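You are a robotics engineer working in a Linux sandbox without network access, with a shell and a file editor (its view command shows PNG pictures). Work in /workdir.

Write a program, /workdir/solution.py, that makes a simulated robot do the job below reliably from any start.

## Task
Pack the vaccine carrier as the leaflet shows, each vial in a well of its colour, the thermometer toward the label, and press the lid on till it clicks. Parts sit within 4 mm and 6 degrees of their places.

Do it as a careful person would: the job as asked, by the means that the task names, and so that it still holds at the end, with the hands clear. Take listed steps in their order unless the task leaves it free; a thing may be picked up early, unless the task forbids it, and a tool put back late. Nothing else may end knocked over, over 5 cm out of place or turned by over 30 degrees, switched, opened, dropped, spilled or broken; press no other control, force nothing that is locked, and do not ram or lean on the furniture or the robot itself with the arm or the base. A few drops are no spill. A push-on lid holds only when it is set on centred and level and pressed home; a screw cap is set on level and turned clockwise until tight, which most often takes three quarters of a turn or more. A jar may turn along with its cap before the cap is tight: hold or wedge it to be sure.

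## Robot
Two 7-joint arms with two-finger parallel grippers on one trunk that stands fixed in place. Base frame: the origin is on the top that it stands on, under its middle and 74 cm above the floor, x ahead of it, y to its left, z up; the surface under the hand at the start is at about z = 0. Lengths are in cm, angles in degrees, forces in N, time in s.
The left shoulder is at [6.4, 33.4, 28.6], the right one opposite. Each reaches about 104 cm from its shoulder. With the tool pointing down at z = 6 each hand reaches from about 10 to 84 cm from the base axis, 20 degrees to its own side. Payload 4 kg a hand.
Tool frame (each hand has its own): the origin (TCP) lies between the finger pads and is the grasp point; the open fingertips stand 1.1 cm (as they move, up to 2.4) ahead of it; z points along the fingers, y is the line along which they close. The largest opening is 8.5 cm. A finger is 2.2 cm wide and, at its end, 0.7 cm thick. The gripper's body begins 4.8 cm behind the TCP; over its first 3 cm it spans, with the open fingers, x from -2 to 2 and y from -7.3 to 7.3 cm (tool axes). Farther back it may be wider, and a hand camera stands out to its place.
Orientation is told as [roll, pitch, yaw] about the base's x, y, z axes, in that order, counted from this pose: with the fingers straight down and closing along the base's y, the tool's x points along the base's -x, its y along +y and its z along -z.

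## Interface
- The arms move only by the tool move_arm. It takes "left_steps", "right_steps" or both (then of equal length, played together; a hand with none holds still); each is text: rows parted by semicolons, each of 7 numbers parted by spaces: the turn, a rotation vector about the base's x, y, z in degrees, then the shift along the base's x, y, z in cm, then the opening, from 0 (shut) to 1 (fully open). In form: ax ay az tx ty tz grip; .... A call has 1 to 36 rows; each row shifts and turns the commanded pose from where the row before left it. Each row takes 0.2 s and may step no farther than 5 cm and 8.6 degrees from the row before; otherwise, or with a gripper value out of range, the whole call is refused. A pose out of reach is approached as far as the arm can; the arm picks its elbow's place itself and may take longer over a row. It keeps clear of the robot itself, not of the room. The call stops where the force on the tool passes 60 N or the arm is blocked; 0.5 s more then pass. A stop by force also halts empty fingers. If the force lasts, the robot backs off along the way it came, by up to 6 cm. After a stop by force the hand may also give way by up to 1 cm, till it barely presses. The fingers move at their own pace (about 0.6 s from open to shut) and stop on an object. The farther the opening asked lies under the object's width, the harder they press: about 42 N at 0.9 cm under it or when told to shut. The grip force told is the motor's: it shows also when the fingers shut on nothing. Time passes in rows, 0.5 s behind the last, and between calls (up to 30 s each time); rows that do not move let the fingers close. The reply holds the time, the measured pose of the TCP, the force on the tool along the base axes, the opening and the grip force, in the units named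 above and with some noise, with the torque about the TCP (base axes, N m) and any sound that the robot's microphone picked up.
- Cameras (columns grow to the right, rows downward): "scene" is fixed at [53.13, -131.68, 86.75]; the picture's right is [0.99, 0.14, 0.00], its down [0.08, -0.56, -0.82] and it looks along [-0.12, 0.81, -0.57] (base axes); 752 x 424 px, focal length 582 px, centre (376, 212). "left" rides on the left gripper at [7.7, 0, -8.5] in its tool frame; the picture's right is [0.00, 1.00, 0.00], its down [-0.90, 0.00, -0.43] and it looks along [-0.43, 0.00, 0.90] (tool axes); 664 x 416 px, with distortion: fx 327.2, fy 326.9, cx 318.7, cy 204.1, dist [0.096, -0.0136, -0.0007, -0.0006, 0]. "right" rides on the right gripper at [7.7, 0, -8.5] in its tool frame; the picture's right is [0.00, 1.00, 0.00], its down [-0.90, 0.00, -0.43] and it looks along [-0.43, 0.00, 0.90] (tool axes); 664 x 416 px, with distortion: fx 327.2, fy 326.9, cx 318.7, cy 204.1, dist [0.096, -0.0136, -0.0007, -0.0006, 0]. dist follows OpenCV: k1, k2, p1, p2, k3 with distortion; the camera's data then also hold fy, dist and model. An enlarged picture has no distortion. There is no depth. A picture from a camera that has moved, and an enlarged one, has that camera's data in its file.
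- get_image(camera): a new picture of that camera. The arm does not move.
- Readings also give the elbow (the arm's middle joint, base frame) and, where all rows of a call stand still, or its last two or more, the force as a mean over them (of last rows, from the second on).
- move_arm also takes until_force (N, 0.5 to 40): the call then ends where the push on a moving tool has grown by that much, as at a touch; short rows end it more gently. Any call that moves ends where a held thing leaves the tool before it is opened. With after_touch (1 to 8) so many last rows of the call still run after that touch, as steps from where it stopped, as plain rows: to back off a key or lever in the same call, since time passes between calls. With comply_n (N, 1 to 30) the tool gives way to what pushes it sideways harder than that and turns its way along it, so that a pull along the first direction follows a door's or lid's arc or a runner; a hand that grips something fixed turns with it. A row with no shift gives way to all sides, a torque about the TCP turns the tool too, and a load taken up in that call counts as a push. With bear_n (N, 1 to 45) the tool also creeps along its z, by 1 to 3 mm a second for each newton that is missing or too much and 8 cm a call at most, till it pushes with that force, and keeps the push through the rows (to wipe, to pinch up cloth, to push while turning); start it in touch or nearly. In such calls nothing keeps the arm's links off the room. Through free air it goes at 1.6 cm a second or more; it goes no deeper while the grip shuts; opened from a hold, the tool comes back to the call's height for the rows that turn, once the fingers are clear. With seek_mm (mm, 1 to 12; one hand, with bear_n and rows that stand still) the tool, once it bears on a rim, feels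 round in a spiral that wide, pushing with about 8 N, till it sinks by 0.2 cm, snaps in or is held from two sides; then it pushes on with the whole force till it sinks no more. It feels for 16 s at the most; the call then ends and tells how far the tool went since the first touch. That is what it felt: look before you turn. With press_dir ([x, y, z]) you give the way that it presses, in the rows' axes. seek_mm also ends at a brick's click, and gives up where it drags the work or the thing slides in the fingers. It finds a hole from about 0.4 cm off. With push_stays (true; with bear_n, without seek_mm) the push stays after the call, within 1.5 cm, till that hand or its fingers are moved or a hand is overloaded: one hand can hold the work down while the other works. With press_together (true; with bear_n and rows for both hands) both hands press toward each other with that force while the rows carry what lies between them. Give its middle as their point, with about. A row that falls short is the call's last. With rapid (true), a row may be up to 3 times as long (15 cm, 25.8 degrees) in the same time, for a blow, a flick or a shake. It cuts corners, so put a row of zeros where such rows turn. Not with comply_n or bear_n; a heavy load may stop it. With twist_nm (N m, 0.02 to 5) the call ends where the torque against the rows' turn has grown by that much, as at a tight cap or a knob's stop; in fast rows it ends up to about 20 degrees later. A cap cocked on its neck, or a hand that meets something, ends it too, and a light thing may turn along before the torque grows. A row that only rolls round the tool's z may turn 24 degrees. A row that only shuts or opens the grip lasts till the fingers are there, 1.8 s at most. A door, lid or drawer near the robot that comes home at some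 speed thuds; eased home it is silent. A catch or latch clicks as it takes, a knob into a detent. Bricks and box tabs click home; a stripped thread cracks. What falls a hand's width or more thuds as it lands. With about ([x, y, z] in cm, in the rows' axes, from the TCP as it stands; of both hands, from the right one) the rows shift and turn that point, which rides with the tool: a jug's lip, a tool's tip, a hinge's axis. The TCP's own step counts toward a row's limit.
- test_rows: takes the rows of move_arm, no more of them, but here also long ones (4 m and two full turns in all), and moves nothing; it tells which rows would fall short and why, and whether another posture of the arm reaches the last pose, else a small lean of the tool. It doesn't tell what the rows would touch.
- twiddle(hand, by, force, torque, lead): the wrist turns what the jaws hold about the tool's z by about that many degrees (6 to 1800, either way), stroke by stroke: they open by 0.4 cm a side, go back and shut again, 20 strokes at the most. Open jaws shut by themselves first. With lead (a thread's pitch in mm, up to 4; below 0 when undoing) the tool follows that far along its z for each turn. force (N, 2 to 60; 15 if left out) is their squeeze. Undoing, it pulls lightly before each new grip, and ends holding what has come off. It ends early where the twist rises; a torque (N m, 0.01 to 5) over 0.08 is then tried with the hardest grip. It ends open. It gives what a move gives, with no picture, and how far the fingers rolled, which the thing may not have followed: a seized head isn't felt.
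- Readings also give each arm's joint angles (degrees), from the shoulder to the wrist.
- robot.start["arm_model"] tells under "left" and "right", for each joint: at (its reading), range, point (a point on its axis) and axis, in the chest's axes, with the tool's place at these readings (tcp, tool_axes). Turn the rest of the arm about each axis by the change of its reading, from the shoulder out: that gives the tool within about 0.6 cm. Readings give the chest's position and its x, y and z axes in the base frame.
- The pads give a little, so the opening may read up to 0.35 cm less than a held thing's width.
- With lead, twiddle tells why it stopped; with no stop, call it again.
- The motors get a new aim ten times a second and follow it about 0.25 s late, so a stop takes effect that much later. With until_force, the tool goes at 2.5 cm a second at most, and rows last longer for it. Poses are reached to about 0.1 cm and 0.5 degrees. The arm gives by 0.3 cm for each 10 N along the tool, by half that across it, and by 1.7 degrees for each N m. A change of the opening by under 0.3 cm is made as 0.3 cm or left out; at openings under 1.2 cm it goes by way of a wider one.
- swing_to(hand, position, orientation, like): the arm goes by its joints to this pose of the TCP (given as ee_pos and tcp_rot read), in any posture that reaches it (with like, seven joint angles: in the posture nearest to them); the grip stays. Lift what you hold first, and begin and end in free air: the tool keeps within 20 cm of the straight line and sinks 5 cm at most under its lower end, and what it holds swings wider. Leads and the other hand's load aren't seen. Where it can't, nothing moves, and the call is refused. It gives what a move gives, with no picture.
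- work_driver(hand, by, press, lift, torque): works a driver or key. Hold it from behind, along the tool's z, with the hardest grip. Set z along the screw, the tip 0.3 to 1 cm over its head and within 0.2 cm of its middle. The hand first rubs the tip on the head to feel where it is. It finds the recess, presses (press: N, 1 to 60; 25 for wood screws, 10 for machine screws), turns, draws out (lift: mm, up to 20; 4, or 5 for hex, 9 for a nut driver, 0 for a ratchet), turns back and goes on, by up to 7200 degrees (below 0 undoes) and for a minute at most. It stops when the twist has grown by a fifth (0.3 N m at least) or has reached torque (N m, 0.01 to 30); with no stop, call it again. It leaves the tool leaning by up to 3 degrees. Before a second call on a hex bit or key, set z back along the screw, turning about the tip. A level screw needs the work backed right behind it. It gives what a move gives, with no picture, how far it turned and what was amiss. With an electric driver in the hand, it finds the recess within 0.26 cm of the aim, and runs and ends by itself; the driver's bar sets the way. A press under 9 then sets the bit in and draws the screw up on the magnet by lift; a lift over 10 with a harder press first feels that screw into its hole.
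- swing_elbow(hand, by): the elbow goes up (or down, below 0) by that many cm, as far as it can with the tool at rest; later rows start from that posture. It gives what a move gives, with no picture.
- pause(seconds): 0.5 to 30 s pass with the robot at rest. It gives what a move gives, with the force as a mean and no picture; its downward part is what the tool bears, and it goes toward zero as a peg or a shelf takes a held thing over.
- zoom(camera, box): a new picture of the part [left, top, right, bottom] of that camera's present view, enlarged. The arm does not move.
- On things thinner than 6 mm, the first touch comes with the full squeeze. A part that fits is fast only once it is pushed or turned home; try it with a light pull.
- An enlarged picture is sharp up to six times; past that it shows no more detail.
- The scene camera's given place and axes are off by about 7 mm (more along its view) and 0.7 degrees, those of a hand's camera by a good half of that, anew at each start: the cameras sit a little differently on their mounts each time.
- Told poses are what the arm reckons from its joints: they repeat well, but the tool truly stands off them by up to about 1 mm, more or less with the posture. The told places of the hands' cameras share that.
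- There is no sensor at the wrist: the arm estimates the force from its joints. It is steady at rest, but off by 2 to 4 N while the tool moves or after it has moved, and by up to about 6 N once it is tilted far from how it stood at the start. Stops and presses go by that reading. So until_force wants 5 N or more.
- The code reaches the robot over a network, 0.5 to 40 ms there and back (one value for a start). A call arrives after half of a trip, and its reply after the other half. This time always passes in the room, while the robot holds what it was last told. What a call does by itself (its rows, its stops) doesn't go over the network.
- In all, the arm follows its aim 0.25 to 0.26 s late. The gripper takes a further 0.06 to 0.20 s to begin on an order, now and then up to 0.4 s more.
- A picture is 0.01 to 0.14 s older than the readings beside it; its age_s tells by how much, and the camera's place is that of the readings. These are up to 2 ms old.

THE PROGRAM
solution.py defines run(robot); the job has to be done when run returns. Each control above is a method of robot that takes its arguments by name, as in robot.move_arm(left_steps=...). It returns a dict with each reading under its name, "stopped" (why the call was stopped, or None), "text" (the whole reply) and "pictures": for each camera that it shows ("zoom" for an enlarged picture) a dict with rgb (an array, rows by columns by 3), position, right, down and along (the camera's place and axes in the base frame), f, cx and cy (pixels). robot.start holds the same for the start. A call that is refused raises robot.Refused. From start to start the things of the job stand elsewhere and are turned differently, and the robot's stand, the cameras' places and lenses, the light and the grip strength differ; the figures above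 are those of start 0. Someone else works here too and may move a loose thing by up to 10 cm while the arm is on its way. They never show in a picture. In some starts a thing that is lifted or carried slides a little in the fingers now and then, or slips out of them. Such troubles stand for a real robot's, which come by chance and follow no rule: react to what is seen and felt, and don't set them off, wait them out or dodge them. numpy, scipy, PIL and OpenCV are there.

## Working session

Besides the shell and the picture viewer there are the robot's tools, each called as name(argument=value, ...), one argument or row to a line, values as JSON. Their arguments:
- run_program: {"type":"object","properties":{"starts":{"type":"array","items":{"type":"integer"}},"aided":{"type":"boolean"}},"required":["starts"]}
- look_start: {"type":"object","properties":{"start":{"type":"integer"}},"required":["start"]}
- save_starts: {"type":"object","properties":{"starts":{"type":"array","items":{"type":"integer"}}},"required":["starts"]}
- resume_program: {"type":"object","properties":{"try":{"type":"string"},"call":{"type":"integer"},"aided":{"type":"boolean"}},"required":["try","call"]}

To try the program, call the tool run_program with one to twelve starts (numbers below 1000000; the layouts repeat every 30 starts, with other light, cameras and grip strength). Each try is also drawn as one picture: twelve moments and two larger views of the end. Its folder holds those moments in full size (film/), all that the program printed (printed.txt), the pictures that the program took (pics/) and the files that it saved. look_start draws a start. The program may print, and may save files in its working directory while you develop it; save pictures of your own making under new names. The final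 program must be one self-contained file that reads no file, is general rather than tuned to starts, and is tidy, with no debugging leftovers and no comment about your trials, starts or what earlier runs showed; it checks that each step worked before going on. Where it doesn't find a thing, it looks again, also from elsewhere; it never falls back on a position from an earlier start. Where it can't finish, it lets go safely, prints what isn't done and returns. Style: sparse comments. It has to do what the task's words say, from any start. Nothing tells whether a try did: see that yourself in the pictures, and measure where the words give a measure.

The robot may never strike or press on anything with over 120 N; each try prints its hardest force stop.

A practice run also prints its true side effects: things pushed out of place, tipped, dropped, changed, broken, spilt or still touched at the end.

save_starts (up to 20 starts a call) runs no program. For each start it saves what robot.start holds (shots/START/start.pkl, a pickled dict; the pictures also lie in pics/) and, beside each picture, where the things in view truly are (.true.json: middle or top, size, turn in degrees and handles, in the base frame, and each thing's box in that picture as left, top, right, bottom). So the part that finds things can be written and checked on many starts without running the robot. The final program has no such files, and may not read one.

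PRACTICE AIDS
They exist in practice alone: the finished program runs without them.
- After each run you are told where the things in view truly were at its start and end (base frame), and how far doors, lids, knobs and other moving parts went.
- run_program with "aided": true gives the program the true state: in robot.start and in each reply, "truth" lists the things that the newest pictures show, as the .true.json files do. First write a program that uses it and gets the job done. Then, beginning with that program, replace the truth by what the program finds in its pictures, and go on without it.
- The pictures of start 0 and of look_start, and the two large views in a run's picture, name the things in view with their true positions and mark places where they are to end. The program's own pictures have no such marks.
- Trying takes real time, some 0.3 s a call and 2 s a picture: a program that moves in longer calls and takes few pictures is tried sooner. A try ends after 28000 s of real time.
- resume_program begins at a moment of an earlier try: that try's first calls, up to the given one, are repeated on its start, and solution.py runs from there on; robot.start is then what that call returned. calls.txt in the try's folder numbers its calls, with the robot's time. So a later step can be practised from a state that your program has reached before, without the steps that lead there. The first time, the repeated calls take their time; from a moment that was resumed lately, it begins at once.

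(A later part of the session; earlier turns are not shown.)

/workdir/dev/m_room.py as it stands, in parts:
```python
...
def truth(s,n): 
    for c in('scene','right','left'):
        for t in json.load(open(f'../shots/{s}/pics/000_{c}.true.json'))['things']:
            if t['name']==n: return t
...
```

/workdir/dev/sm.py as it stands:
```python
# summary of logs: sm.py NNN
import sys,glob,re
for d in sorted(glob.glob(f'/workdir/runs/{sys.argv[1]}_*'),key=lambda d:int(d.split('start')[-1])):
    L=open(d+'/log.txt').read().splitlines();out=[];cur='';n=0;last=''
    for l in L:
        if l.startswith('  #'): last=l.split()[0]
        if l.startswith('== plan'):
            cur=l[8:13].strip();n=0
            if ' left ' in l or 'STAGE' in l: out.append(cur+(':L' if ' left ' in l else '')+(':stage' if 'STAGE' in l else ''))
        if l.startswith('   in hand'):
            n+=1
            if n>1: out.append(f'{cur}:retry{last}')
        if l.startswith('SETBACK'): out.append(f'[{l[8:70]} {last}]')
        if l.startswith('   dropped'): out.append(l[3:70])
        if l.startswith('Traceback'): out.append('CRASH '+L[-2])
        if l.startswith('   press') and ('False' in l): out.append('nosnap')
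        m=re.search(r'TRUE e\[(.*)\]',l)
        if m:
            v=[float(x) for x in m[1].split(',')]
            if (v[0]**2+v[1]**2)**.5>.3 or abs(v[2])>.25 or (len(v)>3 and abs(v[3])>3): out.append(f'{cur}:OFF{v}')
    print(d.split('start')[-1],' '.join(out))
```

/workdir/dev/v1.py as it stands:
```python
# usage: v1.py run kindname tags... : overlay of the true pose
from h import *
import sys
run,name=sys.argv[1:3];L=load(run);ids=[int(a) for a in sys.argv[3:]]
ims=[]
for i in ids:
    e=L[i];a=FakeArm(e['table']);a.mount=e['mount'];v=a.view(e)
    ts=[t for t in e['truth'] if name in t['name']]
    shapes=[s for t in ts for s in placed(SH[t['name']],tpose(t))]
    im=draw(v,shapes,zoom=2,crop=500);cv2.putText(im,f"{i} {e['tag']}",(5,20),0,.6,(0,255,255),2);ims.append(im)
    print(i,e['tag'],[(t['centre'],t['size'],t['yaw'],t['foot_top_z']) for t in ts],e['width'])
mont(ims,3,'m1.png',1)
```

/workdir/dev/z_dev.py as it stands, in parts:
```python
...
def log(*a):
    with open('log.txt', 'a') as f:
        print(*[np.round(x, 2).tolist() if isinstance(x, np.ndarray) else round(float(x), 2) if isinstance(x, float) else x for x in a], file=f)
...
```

```bash
cd /workdir/dev
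sed -n '1,128p' t_aided.py | cut -c1-230 | grep -n -E "ice pack|lift|grip|SLID|line\(" | head -30; grep -h SLID ../runs/010_*/printed.txt | cut -c1-110 | head -30
```

```text
12:    n={'ice pack':4,'vaccine vial':2,'diluent vial':2}.get(t['name'],1)
19:SPEC={'ice pack':(9.5,2.8,1.5,180,(0,12,-12,22,-22)),'vial insert':(7.2,1.4,1.6,30,(0,15,-15)),'vaccine vial':(5,2.4,2.1,15,(20,-20,30,-30)),'diluent vial':(5,2.4,2.1,15,(20,-20,30,-30)),
33:        a.line(at_height(a.pose,max(30,a.pose[2,3])))
78:                        c2=clearance(carry(Q,put),packs) if name not in('ice pack','carrier lid','foam pad') else 1
83:            a.line(at_height(a.pose,max(25,a.pose[2,3])));go(a,at_height(T,25))
93:            st=a.line(shift(z=5)@T) or a.settle(shift(z=5)@T)
94:            if st: say(a,'PRE',st);a.line(at_height(a.pose,25));k['done']=1;return
96:            st=a.line(T,until_force=8)
98:            if moved('down'): a.line(at_height(a.pose,25));continue
99:            a.set_fingers(0);say(a,'grip',None);snap(a,'grip '+name)
105:                    if np.abs(d).max()>.3 or t['tilt']>2: print('   SLID',tag,d.round(1),'tilt',t['tilt'],'dyaw',round(wrap(t['yaw']-heading((a.pose@inv(G))[:3,0]))),'w',a.width,t['centre'],t['foot_top_z'])
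108:            st=a.line(at_height(T,25),step=3);t=inhand('held')
110:            if not st: st=a.line(shift(z=entry)@Q,step=3) or a.settle(shift(z=entry)@Q);t=inhand('over')
112:                say(a,'CARRY',st);print(a.heard[-300:]);a.line(at_height(a.pose,30));snap(a,'lost')
115:            st=a.line(shift(z=-.4)@Q,step=.4,until_force=6);say(a,'in %.2f'%(a.pose[2,3]-Q[2,3]),st);t=inhand('in')
117:                a.heard='';st=a.line(shift(z=-1.5)@a.pose,step=.1,until_force=38);say(a,'press %.2f'%(a.pose[2,3]-Q[2,3]),st);print([l for l in a.heard.split('\n') if not l.startswith(('left','right','chest','clock'))]);inhand('pr
118:            a.set_fingers(w+.6);a.line(at_height(a.pose,25));tr=snap(a,'after '+name)
122:    for j in range(4): do('ice pack',C@turn(z=90*j)@shift(0,6.87,2),180,8.2)
   SLID held [ 0.  -0.6 -0. ] tilt 1 dyaw 0 w 1.01 [30.4, -46.3, 22.2] [20.5, 24.0]
   SLID moved [-0.  -0.7  0. ] tilt 0 dyaw 0 w 1.01 [31.1, -18.5, 22.3] [20.5, 24.0]
   SLID over [ 0.  -0.7 -0. ] tilt 0 dyaw 0 w 1.01 [31.0, -18.5, 13.8] [12.1, 15.5]
   SLID in [-0.  -0.7 -0. ] tilt 0 dyaw 0 w 1.01 [31.0, -18.5, 10.9] [9.2, 12.6]
   SLID moved [2.5 0.1 0.8] tilt 39 dyaw 1 w 2.81 [28.3, -4.3, 20.2] [13.2, 27.2]
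   SLID over [2.4 0.1 1.1] tilt 39 dyaw 1 w 2.81 [28.2, -4.5, 16.0] [8.9, 23.0]
   SLID in [2.  0.1 1.5] tilt 39 dyaw 0 w 2.81 [28.0, -4.8, 16.0] [9.0, 23.0]
   SLID moved [ 0.2 -0.1  0.1] tilt 3 dyaw 5 w 1.4 [31.5, -10.8, 20.6] [16.7, 24.5]
   SLID over [-0.1  0.   0.3] tilt 0 dyaw -9 w 1.35 [31.6, -11.1, 15.9] [12.2, 19.6]
   SLID in [0.  0.  0.4] tilt 3 dyaw -9 w 1.35 [31.6, -11.0, 15.8] [11.9, 19.6]
   SLID over [0.1 0.1 2.7] tilt 7 dyaw 3 w 2.37 [32.0, -6.5, 16.4] [13.8, 19.1]
   SLID held [-0.1  0.  -1. ] tilt 1 dyaw -1 w 2.13 [26.9, -26.2, 21.2] [18.7, 23.7]
   SLID moved [-0.2  0.  -0.9] tilt 1 dyaw 0 w 2.13 [27.8, -11.0, 21.4] [18.8, 23.9]
   SLID over [ 0.2  0.1 -0.3] tilt 6 dyaw -3 w 2.16 [28.2, -11.8, 14.5] [11.9, 17.2]
   SLID over [ 0.5  0.  -0.1] tilt 4 dyaw 1 w 2.16 [35.6, -10.5, 12.1] [9.6, 14.7]
   SLID held [-0.  -0.  -1.2] tilt 3 dyaw 2 w 2.13 [38.3, 2.2, 21.0] [18.5, 23.6]
   SLID moved [ 0.   0.  -1.2] tilt 3 dyaw 2 w 2.13 [31.4, -14.8, 21.0] [18.4, 23.5]
   SLID over [-1.2  4.3 -3.8] tilt 22 dyaw 15 w 0.0 [36.2, -14.2, 8.2] [5.2, 11.1]
   SLID over [-0.   0.1  0.8] tilt 3 dyaw 0 w 1.2 [30.0, -13.3, 14.2] [10.7, 17.7]
   SLID over [ 0.  -0.   0.1] tilt 4 dyaw 0 w 0.99 [31.4, -11.0, 13.9] [11.7, 16.0]
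   SLID in [-0.  -0.1  0.1] tilt 4 dyaw 0 w 0.99 [31.5, -10.9, 13.7] [11.5, 15.8]
   SLID held [-0.1  0.9 -0.1] tilt 0 dyaw 0 w 1.04 [27.3, -30.6, 22.1] [20.3, 23.8]
   SLID moved [ 0.   0.9 -0.1] tilt 0 dyaw 0 w 1.04 [30.8, -10.5, 22.2] [20.5, 24.0]
   SLID over [ 0.   0.9 -0.1] tilt 0 dyaw 0 w 1.04 [30.9, -10.4, 13.7] [11.9, 15.4]
   SLID in [-0.   0.9 -0.1] tilt 0 dyaw 0 w 1.04 [30.9, -10.4, 10.9] [9.2, 12.6]
   SLID pressed [-0.  -0.   0.6] tilt 1 dyaw 0 w 1.55 [31.6, -17.9, 13.6] [8.8, 18.5]
   SLID over [0.3 0.  0.1] tilt 0 dyaw 0 w 2.37 [31.5, -13.9, 7.4] [4.8, 9.9]
   SLID over [ 0.  -0.  -0.1] tilt 3 dyaw 1 w 2.37 [35.3, -18.0, 7.1] [4.5, 9.7]
```

```bash
cd /workdir/runs; for s in 3 5 19 24; do echo "--- $s"; grep -v -E '^  #|found|passed|carrier|neighb' 019_start$s/log.txt | grep -B5 -E 'dropped' | cut -c1-170; done
```

```text
--- 3
== plan ice pack [67.82, -38.99, 0.05] right 5.43 0 lean 0 0.0 
   sight 0.05 0.0 1.0 [103] e[0.04,-0.04,0.01,0.3]
   sight 0.08 0.06 0.92 [155] e[-0.04,-0.06,0.01,0.4]
   grip 2.8 34.6
   gripped [-0.04, -0.06, -0.0] 0.76 [152] e[-0.1,-0.13,0.01,0.6]
   dropped at [67.74, -38.99, 24.09] [': thud\nstopped in row 6 (right hand): the held thing left the tool; the commanded pose is now the measured one']
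--
== plan ice pack [62.48, -28.99, 0.59] right 5.1 0 lean 0 0.0 
   sight 0.02 0.07 0.87 [104] e[-0.02,-0.01,0.15,-0.2]
   sight 0.03 0.26 0.98 [155] e[-0.0,0.03,0.15,0.0]
   grip 2.8 34.4
   gripped [-0.0, 0.06, -0.0] 0.94 [151] e[-0.05,0.06,0.15,0.0]
   dropped at [62.5, -29.02, 19.85] []
--- 5
== plan ice pack [47.57, 1.92, 0.09] right 5.4 0 lean 0 0.0 
   sight 0.04 0.04 1.0 [105] e[0.03,-0.07,0.06,-0.1]
   sight 0.09 0.02 0.99 [163] e[0.0,-0.16,0.06,-0.1]
   grip 2.81 44.9
   gripped [0.02, -0.03, -0.0] 0.95 [153] e[-0.01,-0.12,0.06,0.0]
   dropped at [47.5, 1.89, 19.6] []
--
== plan foam pad [47.31, -32.85, 0.16] right 6.37 0 lean 0 0.0 
   sight 0.03 0.05 0.92 [108] e[-0.0,-0.23,0.16,0.0]
   sight 0.23 0.09 0.9 [124] e[-0.1,-0.02,0.16,-0.1]
   grip 1.56 14.4
   gripped [0.01, -0.12, -0.0] 0.69 [108] e[0.01,0.01,0.16,0.0]
   dropped at [47.26, -32.64, 8.15] []
--- 19
== plan ice pack [59.94, 3.84, 0.02] right 3.5 0 lean 22 0.0 
   sight 0.08 0.08 1.0 [100] e[-0.03,-0.0,-0.02,0.4]
   sight 0.05 0.14 0.92 [166] e[-0.06,-0.03,-0.02,0.3]
   grip 2.79 36.0
   gripped [0.02, -0.01, 0.01] 0.92 [131] e[-0.04,-0.02,-0.02,-0.0]
   dropped at [59.24, 3.62, 23.41] []
--- 24
   in hand [-0.1, 0.0, 0.12] [-0.18, -0.04, -0.06] 0.91 [148] w 2.8 e[0.09,0.08,0.2,-0.3]
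   lower 6 0.86 [0.02, 0.02] [0.4, 0.2, -2.1] w 2.8
   lower 9 0.85 [0.01, -0.02] [-0.1, 0.1, -2.2] w 2.8
   in hand [0.01, 0.0, -0.63] [-0.14, 0.02, -0.25] 0.95 [145] w 2.8 e[0.12,0.06,0.2,-0.0]
   lower 6 9.03 [0.0, 0.06] [1.1, 1.1, -1.7] w 0.0
   dropped at [36.43, -22.81, 21.89] []
```

```bash
cd /workdir/dev; cat > sl.py <<'E'
import sys,glob,re
for d in sorted(glob.glob(f'/workdir/runs/{sys.argv[1]}_*'),key=lambda d:int(d.split('start')[-1])):
    out=[];sq=''
    for l in open(d+'/log.txt'):
        if l.startswith('== plan'): out.append(' '+l[8:10]);first=True
        if l.startswith('   grip '):
            w,f=l.split()[1:3]
            if out[-1]==' ic': sq=f
            if out[-1]==' fo': out.append(f'({w},{f})')
        m=re.match(r'   in hand \[(.*?)\] \[(.*?)\]',l)
        if m:
            p=[float(x) for x in m[1].split(',')];r=[float(x) for x in m[2].split(',')]
            if max(map(abs,p))>.25 or max(map(abs,r))>1.5: out.append(f'<{p[0]:.1f},{p[1]:.1f},{p[2]:.1f}|{r[1]:.0f},{r[2]:.0f}>')
        if l.startswith('   dropped'): out.append('DROP')
    print(d.split('start')[-1],sq,''.join(out)[:330])
E
python3 sl.py 019; grep -n "" ../runs/019_start3/calls.txt | sed -n '66,84p' | cut -c1-160; cat t_exp3.py
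```

```text
1 41.0  ic ic ic ic vi<-0.2,0.0,0.3|0,-0> va<-0.1,0.0,0.3|-0,-0> di va di th<-0.1,-0.0,0.3|1,0> fo(1.68,4.4)<-0.6,-0.1,-0.1|0,-0>DROP
3 35.0  ic icDROP icDROP ic<-0.0,0.0,-0.7|0,0> ic
5 45.3  ic ic icDROP ic ic vi di va di va va th fo(1.56,14.4)DROP fo(1.64,3.8)<0.1,-0.1,-1.4|-0,-0> li
7 24.5  ic ic<-0.3,0.0,0.4|0,-0> ic ic<-0.2,0.0,0.3|0,-0> vi<-0.1,0.0,0.4|0,-0> va di va di
8 39.6  ic<-0.2,0.0,0.3|-0,-0> ic ic ic vi va di va di th<-0.2,-0.0,0.2|2,-0> fo(1.59,4.6)<-0.6,0.0,-0.1|0,-1>
9 35.7  ic ic ic ic vi di va va di th fo fo(1.63,3.7) li
10 38.4  ic ic ic ic vi va di<-0.0,-0.0,0.3|0,-0> va di th fo(1.68,3.4)DROP fo fo(1.55,22.1)DROP
16 39.2  ic ic ic ic vi va va va
18 34.2  ic ic ic ic vi di va di va th fo(1.64,5.1) li
19 36.0  ic ic icDROP ic
21 22.8  ic<-0.3,0.0,0.4|0,-1> ic ic<-0.3,-0.0,0.4|0,1> ic<-0.3,-0.0,0.4|0,-1> vi<-0.1,-0.0,0.4|0,-0><-0.0,-0.0,0.1|5,-0> va di<-0.0,-0.0,0.4|-0,-0> di<-0.6,-0.1,0.4|1,0> va va th fo(1.67,3.8)<-0.3,-0.1,-0.7|-1,-1> li<-0.0,0.0,-0.6|-1,0>
24 18.9  ic<0.0,0.0,-0.6|0,-0>DROP ic ic ic ic<-0.1,-0.0,-0.5|-0,-0> ic
66:66 128.6 s move_arm
67:67 129.6 s move_arm
68:68 130.3 s move_arm
69:69 132.4 s move_arm
70:70 133.1 s move_arm
71:71 133.9 s move_arm
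72:72 134.6 s move_arm
73:73 135.9 s move_arm
74:74 135.9 s get_image
75:75 138.0 s move_arm
76:76 138.0 s get_image
77:77 139.2 s move_arm
78:78 142.1 s move_arm
79:79 142.1 s get_image
80:80 144.6 s move_arm
81:81 144.7 s get_image
82:82 146.1 s move_arm
83:83 146.1 s get_image
84:84 148.6 s move_arm

def run(robot):
    robot.start.setdefault('arm_model',{s:{'point':[[0,0,0],[6.4,y,0.05]]} for s,y in(('left',33.4),('right',-33.4))})
    robot.start['pictures']=robot.get_image(camera='right')['pictures']
    a=Arm(robot,'right');P=shift(25.5,17.5,0)
    a.opening=4
    a.follow(a.route(a.pose,shift(25.5,17.5,24)@tool(250)))
    def tr():
        return min([t for t in robot.get_image(camera='right')['truth'] if 'vial' in t['name']],key=lambda t:spread(tpose(t),a.pose))
    tpose=lambda t:shift(*t['centre'][:2])
    P=tpose(tr())
    for tips in(4.5,4.1,3.8,3.5,3.2,2.9):
        T=P@shift(z=tips)@tool(250)@shift(z=-tip_depth(2.2))
        a.line(T,step=1);a.settle(T);a.set_fingers(0);w=a.width
        a.line(shift(z=3)@T);t=tr();log(tips,w,a.width,t['centre'],t['tilt']);a.line(T,step=.5);a.set_fingers(4)
```

```bash
cd /workdir/dev; wc -l *.py | tail -40; cat a_core.py
```

```text
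    58 ex_base.py
   370 f_job.py
    20 grid.py
    29 h.py
    10 lay.py
    17 lay2.py
     7 lg.py
    25 m_car.py
    24 m_col.py
    29 m_ins.py
    28 m_room.py
    12 m_room2.py
    60 meas.py
    13 mont.py
    20 plot_lay.py
    15 sl.py
    21 sm.py
    17 t1.py
     4 t10.py
    11 t11.py
     7 t12.py
    14 t13.py
    16 t14.py
    11 t15.py
    44 t2.py
    19 t3.py
    30 t4.py
    12 t5.py
    12 t6.py
    18 t7.py
     9 t8.py
    39 t9.py
   128 t_aided.py
    19 t_exp1.py
    23 t_exp2.py
    15 t_exp3.py
    27 t_survey.py
    12 v1.py
    28 z_dev.py
  2358 total
"""Packs the vaccine carrier as its leaflet shows: four ice packs, the insert, four vials, the
thermometer, the foam pad and the lid. Lengths are in cm, angles in degrees, poses 4x4 matrices."""
import itertools
from contextlib import suppress
from dataclasses import dataclass, replace
from functools import lru_cache

import cv2
import numpy as np
from scipy.ndimage import gaussian_filter1d
from scipy.spatial import ConvexHull
from scipy.spatial.transform import Rotation


class Setback(Exception):
    """A step went wrong and may be tried anew."""


# ---------------------------------------------------------------- poses

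def shift(x=0.0, y=0.0, z=0.0):
    T = np.eye(4)
    T[:3, 3] = x, y, z
    return T


def turn(x=0.0, y=0.0, z=0.0):
    T = np.eye(4)
    T[:3, :3] = cv2.Rodrigues(np.radians([x, y, z]).astype(float))[0]
    return T


def inv(T):
    return np.linalg.inv(T)


def carry(T, points):
    return np.asarray(points, float) @ T[:3, :3].T + T[:3, 3]


def unit(v):
    return v / np.maximum(np.linalg.norm(v, axis=-1, keepdims=True), 1e-9)


def wrap(angle, period=360.0):
    return (angle + period / 2) % period - period / 2


def heading(v):
    return np.degrees(np.arctan2(v[1], v[0]))


def rotvec(T):
    return Rotation.from_matrix(T[:3, :3]).as_rotvec(degrees=True)


def tilt_of(T):
    return np.degrees(np.arccos(np.clip(T[2, 2], -1, 1)))


def apart(A, B):
    return np.linalg.norm(A[:3, 3] - B[:3, 3]), np.linalg.norm(rotvec(A @ inv(B)))


def spread(A, B):
    return np.linalg.norm(A[:2, 3] - B[:2, 3])


def at_height(T, z):
    return shift(z=z - T[2, 3]) @ T


DOWN = np.diag([-1.0, 1.0, -1.0, 1.0])


def tool(yaw, lean=0.0):
    """Fingers down; a positive lean tips the wrist away from the camera's side."""
    return turn(z=yaw) @ turn(y=lean) @ DOWN


def yaw_of(T):
    return heading(T[:3, 1]) - 90


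# ---------------------------------------------------------------- solids

@dataclass(eq=False)
class Block:
    """A box with its upright edges rounded by `corner` and the others by `edge`. A hole is no
    solid: it is the patch that interrupts its colour."""
    pose: np.ndarray
    half: tuple
    corner: float = 0.0
    edge: float = 0.0
    colour: str = None
    hole: bool = False

    def moved(self, T):
        return replace(self, pose=T @ self.pose)

    def local(self, points):
        return (points - self.pose[:3, 3]) @ self.pose[:3, :3]

    def distance(self, points):
        q = np.abs(self.local(points)) - self.half
        flat = q[..., :2] + self.corner
        side = np.linalg.norm(np.maximum(flat, 0), axis=-1) + np.minimum(flat.max(-1), 0) - self.corner
        return np.hypot(np.maximum(side, 0), np.maximum(q[..., 2], 0)) + np.minimum(np.maximum(side, q[..., 2]), 0)

    def hull(self):
        around, up = np.meshgrid(np.radians(np.arange(5, 360, 10)), np.radians([-89, -65, -45, -25, -1, 1, 25, 45, 65, 89]))
        flat = np.stack([np.cos(around), np.sin(around), 0 * up], -1).reshape(-1, 3)
        up = up.reshape(-1, 1)
        core = np.subtract(self.half, [self.corner, self.corner, self.edge]) * np.sign(flat + up * [0, 0, 1])
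        return carry(self.pose, core + flat * (self.corner - self.edge * (1 - np.cos(up))) + self.edge * np.sin(up) * [0, 0, 1])

    def skin(self, gap=1.5):
        axes = [np.linspace(-h, h, int(2 * h / gap) + 2) for h in self.half]
        points = np.array(list(itertools.product(*axes)))
        points = points[(np.abs(points) >= np.array(self.half) - 1e-6).any(1)]
        core = np.array(self.half[:2]) - self.corner
        inner = np.clip(points[:, :2], -core, core)
        out = points[:, :2] - inner
        points[:, :2] = inner + unit(out) * np.minimum(np.linalg.norm(out, axis=1), self.corner)[:, None]
        return carry(self.pose, points)


def block(length, width, low, high, x=0.0, y=0.0, **style):
    return Block(shift(x, y, (low + high) / 2), (length / 2, width / 2, (high - low) / 2), **style)


def cylinder(radius, low, high, x=0.0, y=0.0, **style):
    return block(2 * radius, 2 * radius, low, high, x, y, corner=radius, **style)


def placed(blocks, T):
    return [b.moved(T) for b in blocks]


def clearance(points, obstacles, enough=6.0):
    low, high, room = points.min(0), points.max(0), enough
    for b in obstacles:
        reach = np.abs(b.pose[:3, :3]) @ b.half + room
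        if not b.hole and (b.pose[:3, 3] + reach > low).all() and (b.pose[:3, 3] - reach < high).all():
            room = min(room, b.distance(points).min())
            if room < -0.5:
                break
    return room


def hits(blocks, eye, rays):
    """For each block and ray, how far from the eye the ray enters the block (inf if it misses)."""
    poses = np.array([b.pose for b in blocks])
    half, corner = np.array([b.half for b in blocks])[:, None], np.array([[b.corner] for b in blocks])
    p, d = (eye - poses[:, None, :3, 3]) @ poses[:, :3, :3], rays @ poses[:, :3, :3] + 1e-9
    a, b = (-half - p) / d, (half - p) / d
    enter, leave = np.minimum(a, b).max(2), np.maximum(a, b).min(2)
    p, d, core = p[..., :2], d[..., :2], half[..., :2] - corner[..., None]
    at = p + enter[..., None] * d
    rounded, q = (np.abs(at) > core).all(2) & (corner > 0), p - np.sign(at) * core
    pace, nearest = (d * d).sum(2), -(q * d).sum(2)
    root = np.sqrt(np.maximum(nearest ** 2 - pace * ((q * q).sum(2) - corner ** 2), 0))
    enter = np.where(rounded, np.maximum(enter, (nearest - root) / pace), enter)
    leave = np.where(rounded, np.minimum(leave, (nearest + root) / pace), leave)
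    return np.where((enter < leave) & (leave > 0), enter, np.inf)


# ---------------------------------------------------------------- the robot

FULL_OPENING = 8.5
UPPER_ARM, FOREARM, WRIST = 42.08, 31.43, 30.95
MAST = [cylinder(5.0, 0, 7.5), block(19, 5.4, 7.5, 11, x=-2.7),
        cylinder(2.4, 0, 66).moved(shift(z=10) @ turn(y=-15)), block(14, 16, 76, 94, x=-13)]
HAND_BODY = np.vstack([b.skin(2.0) for b in (
    cylinder(3.8, -14, -6.5), cylinder(4.8, -36, -14), block(4, 3.6, -11.5, -7.2, x=8.4),
    block(5, 9, -19, -15, x=6.5), block(3, 4, -14, -8, x=-4.6))])


def tip_depth(opening):
    """How far the fingertips stand ahead of the TCP."""
    return 1.1 + np.sqrt(5.75 ** 2 - (opening / 2 - 0.565) ** 2) - 4.4


def finger_outline(opening):
    """Rows of half width, distance from the middle and depth along the back of a finger."""
    tip, pad = tip_depth(opening), opening / 2
    return np.array([[1.1, pad, tip], [1.1, pad + 0.7, tip], [1.1, pad + 0.8, tip - 1.8], [1.3, pad + 1.6, tip - 3.7],
                     [1.3, pad + 3.0, tip - 4.6], [0.9, 6.1 + 0.14 * opening, -6.5], [0.9, 6.1 + 0.14 * opening, -8.5]])


def finger_hulls(opening):
    """Convex pieces that cover the fingers as the hand's camera sees them."""
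    tip, pad = tip_depth(opening), opening / 2
    outline = finger_outline(opening)
    pieces = [outline[:4], [*outline[3:6] + [0.5, 0, 0], [1.95, pad, tip - 3.9], [1.95, 0.8, -6.5]]]
    pieces[0] = [*pieces[0], [1.1, pad, tip - 3.9]]
    return [np.vstack([np.multiply(piece, [sx, sy, 1]) for sx in (1, -1)]) for piece in pieces for sy in (1, -1)]


@lru_cache
def hand_points(opening):
    outline = finger_outline(opening)
    t = np.linspace(0, len(outline) - 1, 3 * len(outline) - 2)
    back = np.column_stack([np.interp(t, np.arange(len(outline)), c) for c in outline.T])
    link = np.linspace([1.95, opening / 2 + 1.2, tip_depth(opening) - 4.0], [1.95, 2.0, -7.7], 4)
    quarter = np.vstack([back, link, back * [0, 1, 1]])
    return np.vstack([quarter * [sx, sy, 1] for sx in (1, -1) for sy in (1, -1)] + [HAND_BODY])


def camera_pose(picture):
    T = shift(*picture['position'])
    T[:3, :3] = Rotation.from_matrix(np.transpose([picture[k] for k in ('right', 'down', 'along')])).as_matrix()
    return T


def straight(A, B, step=4.5, twist=8.0):
    gap, angle = apart(A, B)
    count = max(1, int(np.ceil(max(gap / step, angle / twist))))
    w, path = rotvec(B @ inv(A)), []
    for t in np.linspace(0, 1, count + 1)[1:]:
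        T = turn(*(w * t)) @ A
        T[:3, 3] = A[:3, 3] + t * (B[:3, 3] - A[:3, 3])
        path.append(T)
    return path


class Arm:
    def __init__(self, robot, side):
        self.robot, self.side = robot, side
        self.sign = 1 if side == 'right' else -1
        self.shoulder = np.add(robot.start['chest position'], robot.start['arm_model'][side]['point'][1])
        x, y, z = self.shoulder
        self.base = [cylinder(5.2, 0, z - 8, x, y), cylinder(7.0, z - 8, z + 42, x, y)]
        self.opening = FULL_OPENING
        self.mount, self.calibrated, self.table_colour = np.eye(4), False, None
        self.heard, self.dropped = '', False
        self.note(robot.start)
        self.lens = inv(self.pose) @ camera_pose(robot.start['pictures'][side])

    def note(self, reply):
        key = self.side + '_'
        self.pose = shift(*reply[key + 'ee_pos']) @ DOWN
        self.pose[:3, :3] = Rotation.from_euler('xyz', reply[key + 'tcp_rot'], degrees=True).as_matrix() @ DOWN[:3, :3]
        self.joints = np.array(reply[key + 'joint angles'])
        self.force = np.array(reply[key + 'contact_force'])
        self.width, self.squeeze = reply[key + 'grip_width'], reply[key + 'grasp_force']
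        self.heard += reply['text']
        self.dropped |= 'left the tool' in (reply['stopped'] or '')
        return reply['stopped']

    def posture(self, T):
        """Bearing of the wrist, shoulder, elbow and wrist bend and wrist roll with the elbow up; None beyond reach."""
        d = T[:3, 3] - WRIST * T[:3, 2] - self.shoulder
        span = np.linalg.norm(d)
        if not UPPER_ARM - FOREARM + 1 < span < UPPER_ARM + FOREARM:
            return None
        elbow = np.degrees(np.arccos((span ** 2 - UPPER_ARM ** 2 - FOREARM ** 2) / (2 * UPPER_ARM * FOREARM)))
        lift = np.degrees(np.arccos(d[2] / span) - np.arccos((span ** 2 + UPPER_ARM ** 2 - FOREARM ** 2) / (2 * UPPER_ARM * span)))
        M = inv(turn(z=heading(d)) @ turn(y=lift + elbow)) @ T
        return heading(d), lift, elbow, tilt_of(M), -heading([-M[2, 0], M[2, 1]]) % 360

    def slack(self, T):
        """Degrees by which the tightest joint stays clear of its stop."""
        posture = self.posture(T)
        if posture is None:
            return -90.0
        _, _, elbow, bend, roll = posture
        return min(145 - elbow, elbow - 12, 117 - bend, bend - 10, 162 - abs(roll - 180))

    def route(self, A, B, turning=None):
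        """Poses from A to B that keep the wrist within its range and away from the shoulder.
        `turning` confines the hand's turn to that stretch of the way."""
        ends = []
        for T in (A, B):
            d = T[:3, 3] - WRIST * T[:3, 2] - self.shoulder
            bearing, posture = heading(d), self.posture(T)
            roll = posture[4] if posture else (yaw_of(T) - bearing) % 360
            if T is self.pose:
                roll += 360 * round((180 + self.sign * self.joints[6] - roll) / 360)
            yaw = bearing + roll + wrap(yaw_of(T) - bearing - roll)
            ends.append((d, bearing, yaw, rotvec(turn(z=-yaw) @ T @ DOWN)))
        (d0, a0, yaw0, w0), (d1, a1, yaw1, w1) = ends
        r0, r1 = np.hypot(*d0[:2]), np.hypot(*d1[:2])

        def along(t):
            if abs(a1 - a0) > 80:
                bearing, radius = a0 + t * (a1 - a0), r0 + t * (r1 - r0)
            else:
                d = d0 + t * (d1 - d0)
                bearing, radius = heading(d), max(np.hypot(*d[:2]), min(r0, r1))
            s = np.interp(t, turning, (0, 1)) if turning else t
            yaw = yaw0 + s * (yaw1 - yaw0) if turning else bearing + (yaw0 - a0) * (1 - s) + (yaw1 - a1) * s
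            T = turn(z=yaw) @ turn(*(w0 + s * (w1 - w0))) @ DOWN
            T[:3, 3] = self.shoulder + radius * turn(z=bearing)[:3, 0] + WRIST * T[:3, 2]
            T[2, 3] = A[2, 3] + t * (B[2, 3] - A[2, 3])
            return T

        t = np.linspace(0, 1, 25)
        coarse = [along(x) for x in t]
        cost = np.cumsum([0] + [max(*np.divide(apart(P, Q), (4.0, 7.5)), 1e-6) for P, Q in zip(coarse, coarse[1:])])
        return [along(x) for x in np.interp(np.linspace(0, cost[-1], int(cost[-1]) + 2)[1:], cost, t)]

    def rows(self, path, start):
        steps = ([*rotvec(B @ inv(A)), *(B[:3, 3] - A[:3, 3]), self.opening / FULL_OPENING]
                 for A, B in zip([start] + path, path))
        return {self.side + '_steps': '; '.join(' '.join(f'{x:.4f}' for x in row) for row in steps)}

    def follow(self, path, **guards):
        """Plays the poses and returns why the arm was stopped, if it was."""
        for first in range(0, len(path), 30):
            part = path[first:first + 30]
            part = straight(self.pose, part[0], 4.8, 8.4) + part[1:]
            stopped = self.note(self.robot.move_arm(**self.rows(part[:36], self.pose), **guards))
            if stopped:
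                return stopped
            gap, angle = apart(self.pose, part[-1])
            if gap > 1.5 or angle > 5:
                return 'fell short'
        return None

    def line(self, T, step=4.0, **guards):
        return self.follow(straight(self.pose, T, step), **guards)

    def settle(self, T, gap=0.04, angle=0.3):
        for _ in range(3):
            off = apart(self.pose, T)
            if off[0] < gap and off[1] < angle:
                break
            stopped = self.line(T)
            if stopped:
                return stopped
        return None

    def set_fingers(self, opening):
        self.opening = float(np.clip(opening, 0, FULL_OPENING))
        stopped = self.follow([self.pose] * 2)
        self.dropped = False
        return stopped

    def swing(self, T):
        """Goes by the joints to a pose whose tool lies in the arm's plane, and ends with the elbow up."""
        bearing, lift, elbow, bend, roll = self.posture(T)
        like = np.array([self.sign * bearing, lift, 0, elbow, 0, bend, self.sign * (roll - 180)])
        angles = Rotation.from_matrix((T @ DOWN)[:3, :3]).as_euler('xyz', degrees=True)
        return self.note(self.robot.swing_to(hand=self.side, position=T[:3, 3].tolist(),
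                                             orientation=angles.tolist(), like=like.tolist()))

    def polar(self, bearing, radius, height, roll=180.0, outward=0.0):
        """The pose with the wrist at this bearing and radius and the fingers tipped outward."""
        T = turn(z=bearing) @ turn(y=-outward) @ tool(roll)
        return shift(*(self.shoulder * [1, 1, 0] + radius * turn(z=bearing)[:3, 0] + [0, 0, height + WRIST] + WRIST * T[:3, 2])) @ T

    def look(self):
        return View(self.robot.get_image(camera=self.side)['pictures'][self.side], self)

    def reaches(self, path):
        with suppress(self.robot.Refused):
            return 'every row is in reach' in self.robot.test_rows(**self.rows(path, self.pose))['text']
        return False
```

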